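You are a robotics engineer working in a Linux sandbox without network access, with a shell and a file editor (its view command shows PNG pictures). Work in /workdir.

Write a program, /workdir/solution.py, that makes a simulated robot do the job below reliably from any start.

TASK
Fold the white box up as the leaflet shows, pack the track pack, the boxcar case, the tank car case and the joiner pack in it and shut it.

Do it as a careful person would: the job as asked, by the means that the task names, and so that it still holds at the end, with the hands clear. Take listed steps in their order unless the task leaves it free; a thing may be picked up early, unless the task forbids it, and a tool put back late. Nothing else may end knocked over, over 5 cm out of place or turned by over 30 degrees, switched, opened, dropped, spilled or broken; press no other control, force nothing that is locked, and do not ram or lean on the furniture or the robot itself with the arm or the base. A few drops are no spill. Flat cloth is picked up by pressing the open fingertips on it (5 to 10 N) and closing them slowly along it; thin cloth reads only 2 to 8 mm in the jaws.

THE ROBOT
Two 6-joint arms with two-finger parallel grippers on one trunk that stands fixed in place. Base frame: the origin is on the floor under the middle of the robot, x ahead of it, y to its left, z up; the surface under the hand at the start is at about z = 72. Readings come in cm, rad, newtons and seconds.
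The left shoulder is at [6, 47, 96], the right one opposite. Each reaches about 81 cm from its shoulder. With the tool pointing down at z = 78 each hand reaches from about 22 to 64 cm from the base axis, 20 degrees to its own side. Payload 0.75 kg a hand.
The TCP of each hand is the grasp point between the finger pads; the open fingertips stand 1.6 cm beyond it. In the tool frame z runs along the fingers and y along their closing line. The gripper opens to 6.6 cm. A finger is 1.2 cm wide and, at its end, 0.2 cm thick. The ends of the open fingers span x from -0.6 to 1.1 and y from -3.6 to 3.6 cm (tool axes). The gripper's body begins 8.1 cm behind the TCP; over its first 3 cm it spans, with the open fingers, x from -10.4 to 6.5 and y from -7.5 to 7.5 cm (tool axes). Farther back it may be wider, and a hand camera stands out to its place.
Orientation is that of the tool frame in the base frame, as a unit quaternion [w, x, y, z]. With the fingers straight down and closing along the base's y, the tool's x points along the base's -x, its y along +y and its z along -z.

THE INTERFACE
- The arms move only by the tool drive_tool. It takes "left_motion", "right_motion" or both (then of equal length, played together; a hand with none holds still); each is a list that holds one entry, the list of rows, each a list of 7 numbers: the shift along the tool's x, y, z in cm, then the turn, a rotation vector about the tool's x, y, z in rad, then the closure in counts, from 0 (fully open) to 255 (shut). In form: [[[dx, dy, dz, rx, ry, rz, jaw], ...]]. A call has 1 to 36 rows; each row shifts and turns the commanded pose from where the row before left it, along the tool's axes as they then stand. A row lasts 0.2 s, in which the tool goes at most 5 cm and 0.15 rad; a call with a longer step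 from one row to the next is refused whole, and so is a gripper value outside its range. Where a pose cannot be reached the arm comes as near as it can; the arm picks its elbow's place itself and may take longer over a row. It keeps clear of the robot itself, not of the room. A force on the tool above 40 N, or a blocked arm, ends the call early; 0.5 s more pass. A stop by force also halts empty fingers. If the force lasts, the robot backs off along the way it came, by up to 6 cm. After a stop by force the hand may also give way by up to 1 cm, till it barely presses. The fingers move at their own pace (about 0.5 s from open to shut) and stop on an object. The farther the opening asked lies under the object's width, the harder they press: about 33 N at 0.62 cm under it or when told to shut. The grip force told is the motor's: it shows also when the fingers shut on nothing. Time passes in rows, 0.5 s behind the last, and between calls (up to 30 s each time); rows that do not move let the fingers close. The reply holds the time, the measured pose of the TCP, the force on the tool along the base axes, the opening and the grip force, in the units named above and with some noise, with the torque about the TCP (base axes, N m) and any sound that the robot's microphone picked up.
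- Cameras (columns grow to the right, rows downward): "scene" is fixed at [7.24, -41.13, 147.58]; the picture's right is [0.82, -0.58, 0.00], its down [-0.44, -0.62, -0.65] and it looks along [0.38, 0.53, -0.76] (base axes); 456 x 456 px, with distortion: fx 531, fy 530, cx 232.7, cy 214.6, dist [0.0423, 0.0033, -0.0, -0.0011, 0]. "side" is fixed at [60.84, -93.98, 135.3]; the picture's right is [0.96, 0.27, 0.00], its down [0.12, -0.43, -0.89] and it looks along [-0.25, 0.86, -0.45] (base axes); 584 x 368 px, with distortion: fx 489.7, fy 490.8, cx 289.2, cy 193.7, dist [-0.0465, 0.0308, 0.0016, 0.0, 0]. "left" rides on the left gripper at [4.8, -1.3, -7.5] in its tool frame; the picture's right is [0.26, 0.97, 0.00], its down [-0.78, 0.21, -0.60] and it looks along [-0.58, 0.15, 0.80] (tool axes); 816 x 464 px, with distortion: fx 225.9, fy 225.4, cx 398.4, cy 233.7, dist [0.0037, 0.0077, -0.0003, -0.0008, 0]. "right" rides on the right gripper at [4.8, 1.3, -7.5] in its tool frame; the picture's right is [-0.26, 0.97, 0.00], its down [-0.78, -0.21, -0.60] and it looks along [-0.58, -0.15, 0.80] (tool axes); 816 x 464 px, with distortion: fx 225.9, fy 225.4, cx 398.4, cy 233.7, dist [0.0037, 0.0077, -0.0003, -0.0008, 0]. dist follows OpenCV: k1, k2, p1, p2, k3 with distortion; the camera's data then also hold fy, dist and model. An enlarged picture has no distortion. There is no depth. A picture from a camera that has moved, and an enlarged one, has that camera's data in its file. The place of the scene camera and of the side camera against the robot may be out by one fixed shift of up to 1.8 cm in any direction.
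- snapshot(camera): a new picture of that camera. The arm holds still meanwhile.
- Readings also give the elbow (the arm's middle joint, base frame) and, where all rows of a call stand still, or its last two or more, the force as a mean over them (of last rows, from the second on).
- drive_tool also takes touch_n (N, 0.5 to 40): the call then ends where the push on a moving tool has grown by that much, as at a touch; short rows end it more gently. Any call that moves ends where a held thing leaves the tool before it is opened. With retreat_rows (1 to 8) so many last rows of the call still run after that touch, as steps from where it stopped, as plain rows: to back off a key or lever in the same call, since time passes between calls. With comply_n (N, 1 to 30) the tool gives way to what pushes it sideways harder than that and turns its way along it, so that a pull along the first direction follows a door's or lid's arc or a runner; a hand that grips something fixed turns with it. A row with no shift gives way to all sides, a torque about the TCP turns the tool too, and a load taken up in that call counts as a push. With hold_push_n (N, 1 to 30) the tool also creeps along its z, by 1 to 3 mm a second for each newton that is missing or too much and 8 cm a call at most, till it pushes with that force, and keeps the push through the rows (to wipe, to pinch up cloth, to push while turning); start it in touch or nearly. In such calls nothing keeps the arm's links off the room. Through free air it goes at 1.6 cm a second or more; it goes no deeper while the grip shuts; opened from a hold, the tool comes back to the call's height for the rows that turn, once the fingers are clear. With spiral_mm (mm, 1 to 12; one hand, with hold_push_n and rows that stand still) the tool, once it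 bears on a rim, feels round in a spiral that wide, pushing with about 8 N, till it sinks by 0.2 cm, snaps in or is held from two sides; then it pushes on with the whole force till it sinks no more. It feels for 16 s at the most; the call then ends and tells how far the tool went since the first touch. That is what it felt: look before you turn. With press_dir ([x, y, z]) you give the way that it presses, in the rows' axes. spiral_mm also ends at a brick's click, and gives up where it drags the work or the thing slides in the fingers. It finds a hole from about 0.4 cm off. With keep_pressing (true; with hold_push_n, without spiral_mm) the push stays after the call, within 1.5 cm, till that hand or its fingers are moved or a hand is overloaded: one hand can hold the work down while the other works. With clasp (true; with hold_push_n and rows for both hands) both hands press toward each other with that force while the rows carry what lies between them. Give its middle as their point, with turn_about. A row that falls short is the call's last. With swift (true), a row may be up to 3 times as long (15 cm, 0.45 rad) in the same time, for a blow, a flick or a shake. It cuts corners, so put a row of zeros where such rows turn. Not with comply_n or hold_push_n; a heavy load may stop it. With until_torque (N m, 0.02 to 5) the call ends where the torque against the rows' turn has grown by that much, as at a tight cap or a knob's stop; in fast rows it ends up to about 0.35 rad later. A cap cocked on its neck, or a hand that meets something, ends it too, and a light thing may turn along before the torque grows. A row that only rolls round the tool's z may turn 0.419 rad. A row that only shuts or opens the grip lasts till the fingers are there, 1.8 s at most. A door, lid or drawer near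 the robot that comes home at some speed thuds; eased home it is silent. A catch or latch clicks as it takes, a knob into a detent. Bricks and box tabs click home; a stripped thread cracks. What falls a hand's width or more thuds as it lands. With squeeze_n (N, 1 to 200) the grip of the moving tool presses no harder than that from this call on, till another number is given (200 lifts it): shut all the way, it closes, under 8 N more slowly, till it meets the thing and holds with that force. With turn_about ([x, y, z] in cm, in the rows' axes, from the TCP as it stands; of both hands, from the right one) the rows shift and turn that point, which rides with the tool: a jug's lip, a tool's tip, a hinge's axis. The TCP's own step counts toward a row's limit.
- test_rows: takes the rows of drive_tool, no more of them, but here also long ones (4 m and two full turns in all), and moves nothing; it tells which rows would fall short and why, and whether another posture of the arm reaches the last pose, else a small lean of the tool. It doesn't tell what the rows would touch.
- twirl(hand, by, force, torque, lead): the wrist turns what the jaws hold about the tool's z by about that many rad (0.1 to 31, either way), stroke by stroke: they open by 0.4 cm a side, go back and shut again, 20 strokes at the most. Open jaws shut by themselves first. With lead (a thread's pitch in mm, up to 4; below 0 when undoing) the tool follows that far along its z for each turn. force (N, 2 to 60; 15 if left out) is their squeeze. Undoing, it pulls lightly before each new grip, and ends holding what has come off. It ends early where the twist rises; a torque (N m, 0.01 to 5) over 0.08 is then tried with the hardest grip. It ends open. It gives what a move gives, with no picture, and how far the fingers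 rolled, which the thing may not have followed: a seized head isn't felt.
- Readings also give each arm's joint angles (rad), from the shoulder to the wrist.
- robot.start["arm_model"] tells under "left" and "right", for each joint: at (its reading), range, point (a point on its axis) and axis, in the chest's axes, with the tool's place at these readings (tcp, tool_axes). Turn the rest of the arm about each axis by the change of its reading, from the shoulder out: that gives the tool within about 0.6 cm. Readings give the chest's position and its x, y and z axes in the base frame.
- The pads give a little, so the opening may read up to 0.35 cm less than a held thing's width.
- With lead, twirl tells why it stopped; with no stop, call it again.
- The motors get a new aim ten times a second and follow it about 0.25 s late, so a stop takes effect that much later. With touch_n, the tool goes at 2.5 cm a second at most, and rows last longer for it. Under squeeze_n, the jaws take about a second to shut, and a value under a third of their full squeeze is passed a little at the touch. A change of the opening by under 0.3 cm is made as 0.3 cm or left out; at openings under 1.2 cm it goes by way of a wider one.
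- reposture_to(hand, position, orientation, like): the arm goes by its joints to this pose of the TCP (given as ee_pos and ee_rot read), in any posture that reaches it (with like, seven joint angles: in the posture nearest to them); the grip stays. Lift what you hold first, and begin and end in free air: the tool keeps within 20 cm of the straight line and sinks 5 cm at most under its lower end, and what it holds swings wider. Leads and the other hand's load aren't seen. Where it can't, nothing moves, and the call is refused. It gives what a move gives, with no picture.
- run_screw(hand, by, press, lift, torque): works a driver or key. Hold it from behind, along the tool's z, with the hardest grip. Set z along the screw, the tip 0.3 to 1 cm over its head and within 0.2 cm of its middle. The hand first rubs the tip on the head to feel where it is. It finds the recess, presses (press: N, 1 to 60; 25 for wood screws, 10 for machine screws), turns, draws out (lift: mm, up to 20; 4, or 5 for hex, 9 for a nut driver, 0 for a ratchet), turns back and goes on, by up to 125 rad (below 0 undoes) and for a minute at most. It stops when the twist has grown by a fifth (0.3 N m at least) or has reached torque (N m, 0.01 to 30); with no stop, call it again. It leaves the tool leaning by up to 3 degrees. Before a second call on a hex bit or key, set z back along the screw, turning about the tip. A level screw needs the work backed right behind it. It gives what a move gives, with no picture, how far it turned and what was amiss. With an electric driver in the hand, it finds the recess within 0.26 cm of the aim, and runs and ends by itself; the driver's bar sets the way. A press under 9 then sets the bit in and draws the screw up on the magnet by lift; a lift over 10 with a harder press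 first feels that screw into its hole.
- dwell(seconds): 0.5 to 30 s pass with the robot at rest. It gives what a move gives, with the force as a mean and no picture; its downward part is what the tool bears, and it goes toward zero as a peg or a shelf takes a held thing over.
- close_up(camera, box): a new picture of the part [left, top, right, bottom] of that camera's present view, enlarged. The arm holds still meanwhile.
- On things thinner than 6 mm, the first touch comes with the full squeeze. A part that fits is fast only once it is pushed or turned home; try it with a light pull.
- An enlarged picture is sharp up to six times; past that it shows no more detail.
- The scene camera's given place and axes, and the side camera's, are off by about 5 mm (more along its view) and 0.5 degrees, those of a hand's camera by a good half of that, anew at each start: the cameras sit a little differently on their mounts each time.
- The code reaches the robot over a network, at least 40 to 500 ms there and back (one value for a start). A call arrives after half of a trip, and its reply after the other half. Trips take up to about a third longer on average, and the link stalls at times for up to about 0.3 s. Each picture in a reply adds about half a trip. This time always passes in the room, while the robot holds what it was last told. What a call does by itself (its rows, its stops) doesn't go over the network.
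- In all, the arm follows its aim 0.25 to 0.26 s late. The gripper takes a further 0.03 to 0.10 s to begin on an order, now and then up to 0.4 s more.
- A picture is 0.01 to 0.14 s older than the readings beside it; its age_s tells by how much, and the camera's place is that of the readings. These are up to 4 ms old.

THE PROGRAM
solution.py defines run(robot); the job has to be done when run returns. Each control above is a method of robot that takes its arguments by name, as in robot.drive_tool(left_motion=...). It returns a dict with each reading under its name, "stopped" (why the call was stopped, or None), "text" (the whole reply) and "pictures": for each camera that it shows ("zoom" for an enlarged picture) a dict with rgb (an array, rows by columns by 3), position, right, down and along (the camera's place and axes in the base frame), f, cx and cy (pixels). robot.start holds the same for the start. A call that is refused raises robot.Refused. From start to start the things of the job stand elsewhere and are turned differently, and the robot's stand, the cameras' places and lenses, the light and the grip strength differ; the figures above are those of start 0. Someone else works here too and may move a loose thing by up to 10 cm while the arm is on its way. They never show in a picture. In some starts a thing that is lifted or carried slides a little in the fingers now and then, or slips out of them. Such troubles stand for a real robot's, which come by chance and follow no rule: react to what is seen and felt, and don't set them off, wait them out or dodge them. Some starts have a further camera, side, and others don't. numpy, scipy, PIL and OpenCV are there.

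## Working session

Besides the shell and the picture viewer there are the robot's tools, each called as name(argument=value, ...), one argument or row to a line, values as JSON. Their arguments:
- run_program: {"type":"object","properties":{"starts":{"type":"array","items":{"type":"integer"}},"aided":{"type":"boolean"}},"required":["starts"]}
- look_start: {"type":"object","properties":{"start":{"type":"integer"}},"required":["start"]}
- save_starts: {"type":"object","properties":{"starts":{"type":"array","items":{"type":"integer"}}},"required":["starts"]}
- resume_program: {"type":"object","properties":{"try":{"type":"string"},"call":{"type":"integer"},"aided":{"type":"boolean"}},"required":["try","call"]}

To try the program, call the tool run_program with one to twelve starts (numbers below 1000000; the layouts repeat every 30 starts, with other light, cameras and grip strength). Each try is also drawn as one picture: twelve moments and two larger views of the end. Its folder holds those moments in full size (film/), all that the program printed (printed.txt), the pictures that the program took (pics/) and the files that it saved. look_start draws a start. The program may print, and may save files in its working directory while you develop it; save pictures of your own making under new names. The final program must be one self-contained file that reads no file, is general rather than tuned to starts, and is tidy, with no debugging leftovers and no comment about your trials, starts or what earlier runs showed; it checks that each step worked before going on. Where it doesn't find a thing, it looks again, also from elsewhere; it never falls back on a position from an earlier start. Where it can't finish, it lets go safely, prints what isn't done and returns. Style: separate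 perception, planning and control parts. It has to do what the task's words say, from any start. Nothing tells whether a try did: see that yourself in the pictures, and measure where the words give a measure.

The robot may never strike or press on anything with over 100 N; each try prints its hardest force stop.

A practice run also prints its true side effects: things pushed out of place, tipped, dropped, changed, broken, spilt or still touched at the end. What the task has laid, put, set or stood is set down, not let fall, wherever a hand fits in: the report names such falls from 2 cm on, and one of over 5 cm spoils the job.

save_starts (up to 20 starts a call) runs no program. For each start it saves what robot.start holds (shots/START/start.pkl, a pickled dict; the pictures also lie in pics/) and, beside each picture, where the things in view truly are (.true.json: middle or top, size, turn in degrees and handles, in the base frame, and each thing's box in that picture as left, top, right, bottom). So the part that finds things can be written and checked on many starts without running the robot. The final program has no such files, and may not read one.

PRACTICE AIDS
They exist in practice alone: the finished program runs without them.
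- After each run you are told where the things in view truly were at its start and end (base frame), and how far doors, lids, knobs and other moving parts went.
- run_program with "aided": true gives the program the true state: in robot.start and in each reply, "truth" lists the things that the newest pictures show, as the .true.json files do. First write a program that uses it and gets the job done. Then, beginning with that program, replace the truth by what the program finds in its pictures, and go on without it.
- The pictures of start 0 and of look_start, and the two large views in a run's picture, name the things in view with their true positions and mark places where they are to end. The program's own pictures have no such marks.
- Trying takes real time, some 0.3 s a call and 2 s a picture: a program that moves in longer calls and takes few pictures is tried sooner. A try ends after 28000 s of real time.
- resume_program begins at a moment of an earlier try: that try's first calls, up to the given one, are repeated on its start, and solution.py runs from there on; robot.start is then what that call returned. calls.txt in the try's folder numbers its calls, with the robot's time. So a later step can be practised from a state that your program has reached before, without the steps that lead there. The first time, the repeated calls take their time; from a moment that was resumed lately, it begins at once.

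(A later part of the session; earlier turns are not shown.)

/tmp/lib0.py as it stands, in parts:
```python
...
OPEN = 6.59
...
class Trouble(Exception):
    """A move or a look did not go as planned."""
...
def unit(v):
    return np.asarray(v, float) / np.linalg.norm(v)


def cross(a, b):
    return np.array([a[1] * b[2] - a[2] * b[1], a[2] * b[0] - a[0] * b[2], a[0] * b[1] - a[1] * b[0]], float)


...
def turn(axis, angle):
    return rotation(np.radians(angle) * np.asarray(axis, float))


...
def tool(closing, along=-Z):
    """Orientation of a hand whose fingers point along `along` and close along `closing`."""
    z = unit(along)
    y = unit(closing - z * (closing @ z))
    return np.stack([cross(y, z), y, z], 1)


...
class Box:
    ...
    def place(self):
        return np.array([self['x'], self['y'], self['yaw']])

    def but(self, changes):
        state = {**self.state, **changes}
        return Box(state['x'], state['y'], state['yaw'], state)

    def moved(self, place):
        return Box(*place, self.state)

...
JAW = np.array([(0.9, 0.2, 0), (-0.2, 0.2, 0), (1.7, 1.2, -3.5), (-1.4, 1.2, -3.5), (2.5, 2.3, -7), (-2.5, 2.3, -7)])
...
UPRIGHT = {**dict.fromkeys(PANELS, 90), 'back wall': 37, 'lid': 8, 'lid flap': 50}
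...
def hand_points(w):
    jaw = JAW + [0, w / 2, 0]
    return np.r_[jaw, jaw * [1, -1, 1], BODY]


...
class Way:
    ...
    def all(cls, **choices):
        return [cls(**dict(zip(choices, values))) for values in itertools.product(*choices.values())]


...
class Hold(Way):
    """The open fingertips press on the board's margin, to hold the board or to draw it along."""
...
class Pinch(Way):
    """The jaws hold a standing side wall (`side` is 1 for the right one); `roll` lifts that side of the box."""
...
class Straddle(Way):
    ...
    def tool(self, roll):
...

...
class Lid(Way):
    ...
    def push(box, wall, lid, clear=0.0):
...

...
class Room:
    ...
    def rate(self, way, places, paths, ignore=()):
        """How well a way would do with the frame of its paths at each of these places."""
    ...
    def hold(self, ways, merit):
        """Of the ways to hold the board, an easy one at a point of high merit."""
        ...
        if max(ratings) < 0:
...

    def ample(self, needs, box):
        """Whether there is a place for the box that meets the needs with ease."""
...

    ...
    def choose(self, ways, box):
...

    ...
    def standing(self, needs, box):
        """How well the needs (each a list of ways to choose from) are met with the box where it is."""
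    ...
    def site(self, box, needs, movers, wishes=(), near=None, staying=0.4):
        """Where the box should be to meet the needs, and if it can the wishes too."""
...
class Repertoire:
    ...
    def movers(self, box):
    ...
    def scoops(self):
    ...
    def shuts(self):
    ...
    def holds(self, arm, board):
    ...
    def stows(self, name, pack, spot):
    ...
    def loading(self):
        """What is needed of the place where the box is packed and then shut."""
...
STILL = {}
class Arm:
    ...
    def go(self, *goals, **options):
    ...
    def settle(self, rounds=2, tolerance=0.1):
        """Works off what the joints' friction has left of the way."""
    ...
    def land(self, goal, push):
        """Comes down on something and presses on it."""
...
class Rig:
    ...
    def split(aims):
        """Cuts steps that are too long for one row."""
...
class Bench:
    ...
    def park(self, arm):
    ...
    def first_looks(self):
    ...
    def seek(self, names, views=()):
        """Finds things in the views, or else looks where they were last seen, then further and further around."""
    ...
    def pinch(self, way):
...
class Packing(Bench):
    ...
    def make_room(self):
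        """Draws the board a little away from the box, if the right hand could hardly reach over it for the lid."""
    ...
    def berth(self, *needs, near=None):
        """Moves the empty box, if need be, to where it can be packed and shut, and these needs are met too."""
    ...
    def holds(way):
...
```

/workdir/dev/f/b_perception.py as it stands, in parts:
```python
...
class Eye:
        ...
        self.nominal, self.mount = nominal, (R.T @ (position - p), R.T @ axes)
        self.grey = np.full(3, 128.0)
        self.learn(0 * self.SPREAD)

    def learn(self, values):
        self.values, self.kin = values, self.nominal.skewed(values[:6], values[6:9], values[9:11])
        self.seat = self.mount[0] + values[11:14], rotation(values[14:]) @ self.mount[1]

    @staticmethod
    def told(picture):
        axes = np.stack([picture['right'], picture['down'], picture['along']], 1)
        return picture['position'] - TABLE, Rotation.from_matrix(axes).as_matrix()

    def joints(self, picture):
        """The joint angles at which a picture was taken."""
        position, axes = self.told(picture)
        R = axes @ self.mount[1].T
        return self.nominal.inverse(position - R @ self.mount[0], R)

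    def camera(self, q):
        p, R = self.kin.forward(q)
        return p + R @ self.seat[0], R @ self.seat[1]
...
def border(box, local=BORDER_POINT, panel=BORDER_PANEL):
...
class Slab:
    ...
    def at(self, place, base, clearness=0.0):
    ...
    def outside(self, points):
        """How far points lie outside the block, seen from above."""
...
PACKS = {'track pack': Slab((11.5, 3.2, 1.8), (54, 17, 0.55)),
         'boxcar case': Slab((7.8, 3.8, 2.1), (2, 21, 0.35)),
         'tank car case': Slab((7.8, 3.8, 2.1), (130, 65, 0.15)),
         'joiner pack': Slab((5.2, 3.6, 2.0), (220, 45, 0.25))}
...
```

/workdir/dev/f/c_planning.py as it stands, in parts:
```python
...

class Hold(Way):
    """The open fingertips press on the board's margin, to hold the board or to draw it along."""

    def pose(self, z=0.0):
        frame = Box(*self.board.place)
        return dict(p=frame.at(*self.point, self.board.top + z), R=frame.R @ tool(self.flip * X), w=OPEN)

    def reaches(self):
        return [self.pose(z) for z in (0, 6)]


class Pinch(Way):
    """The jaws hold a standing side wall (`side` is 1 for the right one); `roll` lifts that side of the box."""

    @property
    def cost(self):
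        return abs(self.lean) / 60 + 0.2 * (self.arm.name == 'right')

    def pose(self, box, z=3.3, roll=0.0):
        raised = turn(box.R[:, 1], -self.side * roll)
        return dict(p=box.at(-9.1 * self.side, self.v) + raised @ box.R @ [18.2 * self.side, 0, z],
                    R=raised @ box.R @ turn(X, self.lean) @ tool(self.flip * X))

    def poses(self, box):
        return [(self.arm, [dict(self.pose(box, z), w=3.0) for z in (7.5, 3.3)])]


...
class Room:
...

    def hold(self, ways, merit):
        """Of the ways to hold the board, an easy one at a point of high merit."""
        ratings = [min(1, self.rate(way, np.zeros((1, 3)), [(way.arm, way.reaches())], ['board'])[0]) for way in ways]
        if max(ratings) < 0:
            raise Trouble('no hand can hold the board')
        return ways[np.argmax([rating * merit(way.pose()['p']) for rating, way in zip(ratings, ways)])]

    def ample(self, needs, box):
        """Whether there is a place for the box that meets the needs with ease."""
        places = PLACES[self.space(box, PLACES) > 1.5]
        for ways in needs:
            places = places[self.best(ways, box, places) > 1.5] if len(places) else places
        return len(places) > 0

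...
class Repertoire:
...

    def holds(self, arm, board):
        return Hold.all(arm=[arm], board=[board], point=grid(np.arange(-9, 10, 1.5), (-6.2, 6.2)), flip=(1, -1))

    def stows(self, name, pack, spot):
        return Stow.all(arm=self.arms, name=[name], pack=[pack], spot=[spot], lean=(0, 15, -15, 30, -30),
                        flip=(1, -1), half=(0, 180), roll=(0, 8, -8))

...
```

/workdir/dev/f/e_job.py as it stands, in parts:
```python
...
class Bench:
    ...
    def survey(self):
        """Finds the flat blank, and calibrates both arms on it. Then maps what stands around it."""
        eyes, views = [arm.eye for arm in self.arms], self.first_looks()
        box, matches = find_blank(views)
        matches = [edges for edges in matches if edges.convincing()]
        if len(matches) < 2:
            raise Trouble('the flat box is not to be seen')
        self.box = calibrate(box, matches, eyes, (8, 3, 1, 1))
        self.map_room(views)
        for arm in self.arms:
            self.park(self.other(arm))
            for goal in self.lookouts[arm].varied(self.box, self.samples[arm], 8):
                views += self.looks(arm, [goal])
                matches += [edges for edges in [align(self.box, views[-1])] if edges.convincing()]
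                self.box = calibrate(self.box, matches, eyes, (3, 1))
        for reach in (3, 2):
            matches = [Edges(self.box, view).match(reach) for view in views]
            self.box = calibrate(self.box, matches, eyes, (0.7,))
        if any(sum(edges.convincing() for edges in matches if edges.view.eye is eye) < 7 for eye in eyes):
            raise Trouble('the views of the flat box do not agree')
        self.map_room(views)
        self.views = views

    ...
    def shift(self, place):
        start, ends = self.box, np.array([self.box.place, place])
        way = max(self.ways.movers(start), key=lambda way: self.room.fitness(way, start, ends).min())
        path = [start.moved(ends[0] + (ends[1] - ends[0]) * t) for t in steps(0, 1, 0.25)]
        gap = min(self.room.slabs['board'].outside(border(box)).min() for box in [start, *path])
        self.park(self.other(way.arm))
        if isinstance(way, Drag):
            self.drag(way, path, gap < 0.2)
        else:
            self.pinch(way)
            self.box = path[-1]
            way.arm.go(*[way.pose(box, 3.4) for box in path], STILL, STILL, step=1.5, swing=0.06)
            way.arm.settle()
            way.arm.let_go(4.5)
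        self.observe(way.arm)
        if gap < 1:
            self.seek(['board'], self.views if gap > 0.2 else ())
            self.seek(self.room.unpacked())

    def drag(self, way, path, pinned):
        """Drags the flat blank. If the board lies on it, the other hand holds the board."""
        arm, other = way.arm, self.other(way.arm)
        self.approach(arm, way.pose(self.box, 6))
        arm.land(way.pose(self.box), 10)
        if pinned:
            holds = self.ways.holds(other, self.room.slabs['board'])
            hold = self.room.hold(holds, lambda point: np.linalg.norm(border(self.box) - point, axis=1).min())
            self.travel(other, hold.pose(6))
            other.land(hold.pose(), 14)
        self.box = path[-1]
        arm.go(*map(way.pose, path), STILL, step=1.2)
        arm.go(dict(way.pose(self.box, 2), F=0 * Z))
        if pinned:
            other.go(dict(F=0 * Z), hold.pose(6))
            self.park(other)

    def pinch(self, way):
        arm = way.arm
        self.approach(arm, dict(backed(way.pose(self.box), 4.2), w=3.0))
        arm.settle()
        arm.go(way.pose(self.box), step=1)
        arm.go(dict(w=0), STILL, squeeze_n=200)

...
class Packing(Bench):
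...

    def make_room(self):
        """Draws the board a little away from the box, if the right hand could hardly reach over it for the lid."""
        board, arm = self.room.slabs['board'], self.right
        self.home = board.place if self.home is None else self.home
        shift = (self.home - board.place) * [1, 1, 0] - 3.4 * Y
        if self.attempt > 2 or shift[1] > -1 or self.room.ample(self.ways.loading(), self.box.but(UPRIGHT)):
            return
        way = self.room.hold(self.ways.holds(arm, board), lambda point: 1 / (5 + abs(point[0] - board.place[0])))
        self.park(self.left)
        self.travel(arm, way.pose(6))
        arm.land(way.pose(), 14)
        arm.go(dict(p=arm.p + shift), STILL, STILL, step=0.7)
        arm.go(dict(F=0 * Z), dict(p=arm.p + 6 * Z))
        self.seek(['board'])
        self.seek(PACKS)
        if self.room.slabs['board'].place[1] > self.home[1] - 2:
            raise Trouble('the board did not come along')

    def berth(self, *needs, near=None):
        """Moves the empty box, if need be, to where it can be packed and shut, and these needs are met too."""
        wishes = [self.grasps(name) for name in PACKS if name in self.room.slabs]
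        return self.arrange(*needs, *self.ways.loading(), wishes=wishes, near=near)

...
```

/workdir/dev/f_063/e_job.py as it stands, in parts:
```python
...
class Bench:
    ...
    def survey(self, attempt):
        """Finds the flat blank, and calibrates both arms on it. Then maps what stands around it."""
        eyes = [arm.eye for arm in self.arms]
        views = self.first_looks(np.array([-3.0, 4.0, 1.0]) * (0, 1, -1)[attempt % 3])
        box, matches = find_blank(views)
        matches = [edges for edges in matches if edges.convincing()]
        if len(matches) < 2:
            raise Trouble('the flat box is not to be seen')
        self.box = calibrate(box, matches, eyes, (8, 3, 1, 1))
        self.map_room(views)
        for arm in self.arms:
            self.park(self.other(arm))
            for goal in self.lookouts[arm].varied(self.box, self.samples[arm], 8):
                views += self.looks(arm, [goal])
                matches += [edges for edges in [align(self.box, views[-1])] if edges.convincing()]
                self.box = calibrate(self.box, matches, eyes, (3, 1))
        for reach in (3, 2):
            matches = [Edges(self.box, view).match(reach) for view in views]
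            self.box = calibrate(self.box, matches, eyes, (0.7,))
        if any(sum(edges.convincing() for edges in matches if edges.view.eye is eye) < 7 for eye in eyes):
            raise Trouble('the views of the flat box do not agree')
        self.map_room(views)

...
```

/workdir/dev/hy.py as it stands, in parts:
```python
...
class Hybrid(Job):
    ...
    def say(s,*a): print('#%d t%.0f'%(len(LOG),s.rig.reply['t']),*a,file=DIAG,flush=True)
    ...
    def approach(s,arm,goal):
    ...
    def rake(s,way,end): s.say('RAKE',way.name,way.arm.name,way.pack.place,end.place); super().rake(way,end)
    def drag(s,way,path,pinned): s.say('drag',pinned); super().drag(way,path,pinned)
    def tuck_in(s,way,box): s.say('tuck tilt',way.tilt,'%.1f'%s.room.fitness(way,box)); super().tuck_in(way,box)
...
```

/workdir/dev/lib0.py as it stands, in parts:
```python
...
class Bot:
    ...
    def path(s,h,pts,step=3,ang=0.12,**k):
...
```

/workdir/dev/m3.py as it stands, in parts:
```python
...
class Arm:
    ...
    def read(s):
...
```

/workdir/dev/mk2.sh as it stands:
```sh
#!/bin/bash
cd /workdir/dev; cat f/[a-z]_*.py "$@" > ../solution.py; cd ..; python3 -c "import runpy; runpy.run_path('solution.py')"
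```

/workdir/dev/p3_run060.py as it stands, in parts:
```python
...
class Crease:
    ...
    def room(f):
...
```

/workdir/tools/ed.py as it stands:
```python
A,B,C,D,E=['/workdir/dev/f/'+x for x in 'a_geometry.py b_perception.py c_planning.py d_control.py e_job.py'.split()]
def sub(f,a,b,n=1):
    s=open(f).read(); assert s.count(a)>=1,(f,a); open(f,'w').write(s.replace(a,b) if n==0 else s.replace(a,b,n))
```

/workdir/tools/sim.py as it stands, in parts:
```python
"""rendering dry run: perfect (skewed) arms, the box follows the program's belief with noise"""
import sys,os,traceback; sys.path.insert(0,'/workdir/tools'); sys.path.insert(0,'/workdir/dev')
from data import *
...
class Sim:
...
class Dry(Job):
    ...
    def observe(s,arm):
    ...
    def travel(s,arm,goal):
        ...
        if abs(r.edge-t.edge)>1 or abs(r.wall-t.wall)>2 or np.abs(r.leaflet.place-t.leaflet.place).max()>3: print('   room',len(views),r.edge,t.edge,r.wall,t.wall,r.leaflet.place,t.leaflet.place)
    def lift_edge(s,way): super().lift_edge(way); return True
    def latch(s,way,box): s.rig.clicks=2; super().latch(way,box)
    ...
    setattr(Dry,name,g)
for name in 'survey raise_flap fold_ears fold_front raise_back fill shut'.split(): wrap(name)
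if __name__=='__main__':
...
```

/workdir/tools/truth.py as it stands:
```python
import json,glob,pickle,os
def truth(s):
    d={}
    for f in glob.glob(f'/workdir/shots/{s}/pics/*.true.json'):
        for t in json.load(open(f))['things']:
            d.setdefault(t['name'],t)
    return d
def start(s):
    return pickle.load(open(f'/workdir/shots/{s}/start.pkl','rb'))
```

```bash
cd /workdir && cat > /tmp/e5.py <<'E'
import sys,re; sys.path.insert(0,'/workdir/tools')
from ed import *
s=open(C).read(); a=s.index('class Hold(Way):'); b=s.index('class Pinch(Way):')
s=s[:a]+'''class Push(Way):
    """The open fingertips stand at an edge of the board, just above the table, to push the board or to stop it."""

    @property
    def cost(self):
        return abs(self.tilt - 20) / 100

    @property
    def inward(self):
        return turn(Z, self.board.place[2] + self.edge) @ X

    def pose(self, depth=0.0, z=0.0):
        (far, wide), sideways = np.roll(self.board.size[:2], self.edge // 90) / 2, cross(Z, self.inward)
        point = self.board.place * [1, 1, 0] + (depth - far) * self.inward + self.along * (wide - 3) * sideways
        R = tool(self.flip * sideways, turn(sideways, -self.tilt) @ -Z)
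        tip = JAW[:2] @ R.T
        return dict(p=point - (tip @ self.inward).max() * self.inward + (z + 0.3 - tip[:, 2].min()) * Z, R=R, w=OPEN)

    def reaches(self):
        return [self.pose(-1, 6), self.pose(-1), self.pose(self.distance)]


'''+s[b:]
a=s.index('    def hold(self, ways, merit):'); b=s.index('    def ample(')
s=s[:a]+'''    def push(self, ways, direction, point):
        """Of the ways to push the board, an easy one in about this direction and near to this point."""
        ways = [way for way in ways if way.inward @ unit(direction) > 0.5]
        merits = [min(1, self.rate(way, np.zeros((1, 3)), [(way.arm, way.reaches())], self.slabs)[0])
                  * (way.inward @ direction) / np.linalg.norm(way.pose()['p'] - point + 4 * Z) for way in ways]
        if max(merits) < 0:
            raise Trouble('no hand can reach the board')
        return ways[np.argmax(merits)]

'''+s[b:]
a=s.index('    def holds(self, arm, board):'); b=s.index('    def stows(')
s=s[:a]+'''    @staticmethod
    def pushes(arm, board, distance):
        return Push.all(arm=[arm], board=[board], distance=[distance], edge=(0, 90, 180, 270),
                        along=np.linspace(-1, 1, 9), tilt=(0, 15, 30, 45), flip=(1, -1))

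'''+s[b:]
open(C,'w').write(s)
s=open(E).read()
a=s.index('    def drag(self, way, path, pinned):'); b=s.index('    def pinch(self, way):')
s=s[:a]+'''    def abut(self, way):
        """Brings the fingertips up to the board's edge."""
        self.travel(way.arm, way.pose(-1, 6))
        way.arm.go(way.pose(-1, 0.8), STILL)
        way.arm.settle()
        way.arm.go(way.pose(-0.8), way.pose(-0.2), STILL, step=0.5)
        way.arm.settle()

    def drag(self, way, path):
        """Drags the flat blank. If the board lies on it, the other hand stops the board from coming along."""
        arm, other, board = way.arm, self.other(way.arm), self.room.slabs['board']
        covered = border(self.box)[board.outside(border(self.box)) < 0.2]
        self.approach(arm, way.pose(self.box, 6))
        if len(covered):
            stop = self.room.push(self.ways.pushes(other, board, 0), self.box.origin - path[-1].origin, covered.mean(0))
            self.abut(stop)
        arm.land(way.pose(self.box), 18 if len(covered) else 12)
        self.box = path[-1]
        arm.go(*map(way.pose, path), STILL, step=1.2)
        arm.settle(1)
        arm.go(dict(p=arm.pose()[0], F=0 * Z), dict(p=arm.pose()[0] + 2 * Z))
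        if len(covered):
            other.go(stop.pose(-1), stop.pose(-1, 6))
            self.park(other)

'''+s[b:]
a=s.index('    def make_room(self):'); b=s.index('    def berth(')
s=s[:a]+'''    def make_room(self):
        """Pushes the board a little away, if the right hand could hardly reach over it to shut the lid."""
        board, arm = self.room.slabs['board'], self.left
        self.home = board.place if self.home is None else self.home
        distance = 3.7 - np.linalg.norm((board.place - self.home)[:2])
        if self.attempt > 2 or distance < 1.2 or self.room.ample(self.ways.loading(), self.box.but(UPRIGHT)):
            return
        way = self.room.push(self.ways.pushes(arm, board, distance), -Y, board.place * [1, 1, 0] - 2 * X)
        self.park(self.right)
        self.abut(way)
        arm.go(way.pose(distance), STILL, STILL, step=0.5)
        arm.go(way.pose(distance - 2), way.pose(distance - 2, 6))
        self.observe(arm)
        self.seek(['board'])
        self.seek(PACKS)
        if np.linalg.norm((self.room.slabs['board'].place - self.home)[:2]) < 2:
            raise Trouble('the board did not give way')

'''+s[b:]
open(E,'w').write(s)
sub(E,"self.drag(way, path, gap < 0.2)","self.drag(way, path)")
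sub(E,'''        eyes, views = [arm.eye for arm in self.arms], self.first_looks()
''','''        eyes = [arm.eye for arm in self.arms]
        for eye in eyes:
            eye.learn(0 * eye.values)
        views = self.first_looks()
''')
sub('/workdir/dev/hy.py',"def drag(s,way,path,pinned): s.say('drag',pinned); super().drag(way,path,pinned)","def abut(s,way): s.say('abut',way.arm.name,way.edge,way.along,way.tilt,way.flip,way.pose()['p']); super().abut(way)")
E
python3 /tmp/e5.py; dev/mk2.sh; cat > /tmp/t2.py <<'E'
import sys; sys.argv,args=sys.argv[:1],sys.argv[1:]
src=open('/workdir/tools/sim.py').read().split("if __name__==")[0]; exec(compile(src,'sim','exec'))
np.set_printoptions(precision=1,suppress=True,linewidth=200)
for n in map(int,args):
    m=Sim(n); j=Dry(m); room=m.room; box=m.box.but(UPRIGHT); out=[]; board=room.slabs['board']
    if n==8:
        cov=border(m.box)[board.outside(border(m.box))<0.2]; w=room.push(j.ways.pushes(j.right,board,0),-Y,cov.mean(0)); print(cov.mean(0))
    else: w=room.push(j.ways.pushes(j.left,board,3.7),-Y,board.place*[1,1,0]-2*X)
    g=w.pose(); pts=g['p']+hand_points(OPEN)@g['R'].T
    print(n,board.place,w.edge,w.along,w.tilt,w.flip,g['p'],g['R'][:,2],w.inward,'out %.2f z %.2f'%(board.outside(pts[:2]).min(),pts[:,2].min()),'blank %.1f'%np.linalg.norm(border(m.box)-w.pose(-1)['p'],axis=1).min(),end=' ')
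    room.slabs={k:v.at(v.place+3.2*w.inward,v.base) for k,v in room.slabs.items()}
    needs=[j.ways.scoops(),*j.ways.loading()]
    p=room.site(box,needs,j.ways.movers(box)); b=box.moved(p); print('%s %.1f tilt %d'%(p,room.standing(needs,b),room.choose(j.ways.shuts(),b).tilt),flush=True)
E
OMP_NUM_THREADS=1 python3 -u /tmp/t2.py 8 3 11 13 14  > /tmp/a.txt 2>&1 &
OMP_NUM_THREADS=1 python3 -u /tmp/t2.py 16 17 22 29 > /tmp/b.txt 2>&1; wait; cat /tmp/a.txt /tmp/b.txt; sed -n 1,44p dev/f/b_perception.py
```

```text
[41.7 -9.1  0.1]
8 [ 48.8 -17.7 160. ] 90 -1.0 0 1 [41.1 -6.7  0.3] [ 0.  0. -1.] [-0.3 -0.9  0. ] out -0.00 z 0.30 blank 1.3 [ 41.2   6.9 -11. ] 1.8 tilt 0
3 [44.  -4.4 -9. ] 270 -0.25 15 1 [42.5  3.6  0.5] [-0.  -0.3 -1. ] [-0.2 -1.   0. ] out -0.00 z 0.30 blank 1.5 [34. 12. -5.] 1.6 tilt 0
11 [ 40.4  -2.9 205. ] 90 -0.25 0 1 [34.7  2.9  0.3] [ 0.  0. -1.] [ 0.4 -0.9  0. ] out -0.00 z 0.30 blank 11.9 [35.  13.5 10. ] 1.7 tilt 12
13 [ 51.7  -9.3 158. ] 90 -1.0 30 1 [44.4  1.9  0.8] [-0.2 -0.5 -0.9] [-0.4 -0.9  0. ] out 0.00 z 0.30 blank 6.8 [37. 12. 10.] 2.0 tilt 12
14 [ 44.9  -3.3 163. ] 90 -0.25 15 1 [44.5  4.8  0.5] [-0.1 -0.2 -1. ] [-0.3 -1.   0. ] out -0.00 z 0.30 blank 12.9 [33.  15.   7.5] 1.2 tilt 12
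16 [52.  -6.2  2. ] 270 -0.25 45 1 [49.   1.3  0.9] [ 0.  -0.7 -0.7] [ 0. -1.  0.] out 0.00 z 0.30 blank 8.8 [40. 10. 10.] 2.1 tilt 12
17 [53.2 -8.3 97. ] 180 -0.5 30 1 [49.2  5.5  0.8] [ 0.1 -0.5 -0.9] [ 0.1 -1.   0. ] out 0.00 z 0.30 blank 2.1 [38.5 12.   5. ] 1.5 tilt 12
22 [ 51.8  -8.4 -16. ] 270 -1.0 15 1 [43.4  2.   0.5] [-0.1 -0.2 -1. ] [-0.3 -1.   0. ] out -0.00 z 0.30 blank 4.0 [41.5 10.   2.5] 1.6 tilt 12
29 [ 42.1  -6.6 137. ] 90 -0.5 15 1 [43.3  2.8  0.5] [-0.2 -0.2 -1. ] [-0.7 -0.7  0. ] out 0.00 z 0.30 blank 9.4 [33.  15.5  7.5] 0.8 tilt 12
# ======================================================================================================================
# Perception
# ======================================================================================================================

FINGER = np.array([(0.9, 0, 0), (-0.2, 0, 0), (0.9, 0.25, 0), (-0.2, 0.25, 0), (2.6, 0.2, -7.2), (-2.4, 0.2, -7.2),
                   (-3, 0.2, -9.5), (2.8, 3.0, -6.0), (1.8, 6, -7.2), (-2.6, 8, -9)])
PLACE = ('x', 'y', 'yaw')
FLAPS = {name: (-45 if 'ear' in name else -3, 120) for name in PANELS if name not in ('floor', 'wall top', 'inner wall')}


class Eye:
    """A hand camera, and what it has taught about its arm.

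    The values: six joint offsets, the shift (3) and lean (2) of the arm's base, the shift (3) and turn (3) of the camera.
    """

    SPREAD = np.r_[np.radians([2, 2, 2, 3, 3, 3]), [0.2] * 3, np.radians([0.3] * 2), [0.3] * 3, np.radians([0.4] * 3)]

    def __init__(self, nominal, picture, p, R):
        position, axes = self.told(picture)
        self.nominal, self.mount = nominal, (R.T @ (position - p), R.T @ axes)
        self.grey = np.full(3, 128.0)
        self.learn(0 * self.SPREAD)

    def learn(self, values):
        self.values, self.kin = values, self.nominal.skewed(values[:6], values[6:9], values[9:11])
        self.seat = self.mount[0] + values[11:14], rotation(values[14:]) @ self.mount[1]

    @staticmethod
    def told(picture):
        axes = np.stack([picture['right'], picture['down'], picture['along']], 1)
        return picture['position'] - TABLE, Rotation.from_matrix(axes).as_matrix()

    def joints(self, picture):
        """The joint angles at which a picture was taken."""
        position, axes = self.told(picture)
        R = axes @ self.mount[1].T
        return self.nominal.inverse(position - R @ self.mount[0], R)

    def camera(self, q):
        p, R = self.kin.forward(q)
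        return p + R @ self.seat[0], R @ self.seat[1]
```

```bash
cd /workdir && cat > /tmp/e6.py <<'E'
import sys,re; sys.path.insert(0,'/workdir/tools')
from ed import *
sub(C,"(wide - 3) * sideways","(wide - 4) * sideways")
sub(E,'''        distance = 3.7 - np.linalg.norm((board.place - self.home)[:2])
        if self.attempt > 2 or distance < 1.2 or''','''        distance = 3.7 - self.displacement()
        if self.attempt > 2 or distance < 1.5 or''')
sub(E,"if np.linalg.norm((self.room.slabs['board'].place - self.home)[:2]) < 2:","if self.displacement() < 2:")
sub(E,'''    def make_room(self):''','''    def displacement(self):
        """How far the board is from where it was at first, counting a turn by the way that its ends go."""
        *shift, spin = self.room.slabs['board'].place - self.home
        return np.hypot(*shift) + 0.15 * abs((spin + 90) % 180 - 90)

    def make_room(self):''')
sub('/workdir/tools/sim.py',"    def lift_edge(s,way): super()","""    def abut(s,way):
        super().abut(way); r=s.m.room; r.slabs={k:v.at(v.place+0.9*way.distance*way.inward,v.base) for k,v in r.slabs.items()}
    def lift_edge(s,way): super()""")
sub('/workdir/tools/sim.py',"'survey raise_flap","'survey make_room raise_flap")
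E
python3 /tmp/e6.py; dev/mk2.sh; (OMP_NUM_THREADS=1 timeout 100 python3 -u tools/sim.py 8 -v > /tmp/a.txt 2>&1; OMP_NUM_THREADS=1 timeout 400 python3 -u tools/sim.py 22 -v >> /tmp/a.txt 2>&1 ) &
OMP_NUM_THREADS=1 timeout 570 python3 -u tools/sim.py 29 -v > /tmp/b.txt 2>&1; wait; cat /tmp/a.txt /tmp/b.txt | grep -v "^   obs" | cut -c1-170
```

```text
LAYOUT 8
survey robot 207 cpu 70 [ 41.2   6.8 -11.1]
make_room robot 0 cpu 4 [ 41.2   6.8 -11.1]
   shift [ 41.2   6.8 -11.1] [ 39.5   19.   -11.08]
LAYOUT 22
   room 6 34.4 35.95 73.5 75 [76.86 35.   -5.5 ] [76.95 26.   -2.  ]
survey robot 188 cpu 77 [48.6 25.7 20.1]
make_room robot 71 cpu 11 [48.5 25.3 19.8]
raise_flapright side robot 242 cpu 22 [49.  24.9 21.5]
   shift [49.  24.9 21.5] [49. 28. 45.]
raise_flapleft side robot 207 cpu 33 [48.9 28.9 41.8]
   shift [48.9 28.9 41.8] [42.5 29.  10. ]
   shift [41.5 28.1 10.6] [ 46.5  27.  -42.5]
fold_ears robot 306 cpu 67 [ 46.1  26.  -42.2]
   shift [ 46.1  26.  -42.2] [ 43.  22. -10.]
fold_front robot 109 cpu 19 [41.   8.9 -5.1]
   shift [41.   8.9 -5.1] [49. 12. 25.]
raise_flapright lid wing robot 182 cpu 21 [48.9 11.4 27.7]
   shift [48.9 11.4 27.7] [ 41.   27.5 -25. ]
   shift [ 40.1  26.8 -22.7] [ 41.  28. -25.]
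raise_flapleft lid wing robot 174 cpu 35 [ 40.7  28.3 -24.6]
raise_flaplid flap robot 104 cpu 11 [ 40.6  27.5 -20.6]
   shift [ 40.6  27.5 -20.6] [41.5 10.   0. ]
raise_back robot 117 cpu 19 [41.2  9.7 -0.5]
   carry track right 30 0 1.6 1.5 [-5.  0.]
   carry boxca right 30 0 1.6 1.3 [-0.15 -2.35]
   RELAY tank  right 30 0 2.2 [ 48. -11.  68.] [ 43.  -6. 113.] 0.6
   carry tank  left -30 0 1.3 1.3 [ 4.9  -2.35]
   RELAY joine right 15 8 0.5 [ 61. -15.  66.] [46. -6. 21.] 0.6
   carry joine left 30 0 0.9 0.9 [2.4  4.71]
carry joiner pack robot 304 cpu 42 [40.5 11.  -3.2]
shut robot 106 cpu 8 [39.9 10.2 -2.1]
undone [] robot 2117 calls 563 pics 176 cpu 366
LAYOUT 29
survey robot 203 cpu 72 [42.7 32.1 -0. ]
make_room robot 69 cpu 10 [42.6 32.3  1.1]
   shift [42.6 32.3  1.1] [44.   26.5   1.07]
raise_flapright side robot 235 cpu 19 [44.9 25.4  5.5]
raise_flapleft side robot 164 cpu 20 [44.6 25.1  7.2]
   shift [44.6 25.1  7.2] [38.5 30.   0. ]
   shift [38.9 30.   1.7] [ 39.   30.5 -30. ]
fold_ears robot 316 cpu 55 [ 39.2  30.3 -29.5]
   shift [ 39.2  30.3 -29.5] [34. 28.  0.]
fold_front robot 106 cpu 21 [34.2 15.9 12.9]
   shift [34.2 15.9 12.9] [ 34.  28. -35.]
raise_flapright lid wing robot 187 cpu 42 [ 32.9  27.2 -36.2]
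raise_flapleft lid wing robot 127 cpu 22 [ 32.4  27.3 -35.7]
raise_flaplid flap robot 87 cpu 10 [ 32.3  27.2 -38. ]
   shift [ 32.3  27.2 -38. ] [32.5 16.  -7.5]
raise_back robot 127 cpu 26 [31.8 15.6 -6.1]
   carry boxca right 30 8 0.8 0.8 [-0.15 -2.35]
   RELAY tank  right -15 0 2.0 [ 42. -11.  43.] [ 43. -12. -92.] 0.6
   carry tank  right 30 0 2.2 1.2 [ 5.   -2.36]
   RELAY track right -15 0 1.8 [37. -7. 49.] [ 38.  -9. -64.] 0.6
   carry track left -30 0 1.7 1.5 [-5.  0.]
   carry joine left 0 0 2.0 2.0 [2.4  4.52]
carry joiner pack robot 311 cpu 64 [32.4 14.3 -6.6]
shut robot 108 cpu 10 [32.6 14.7 -6.6]
undone [] robot 2046 calls 540 pics 171 cpu 371
```

```bash
cd /workdir && dev/mk2.sh hook.py hy.py && rm -rf dev/f_066 && cp -r dev/f dev/f_066
```

```text
(no output)
```

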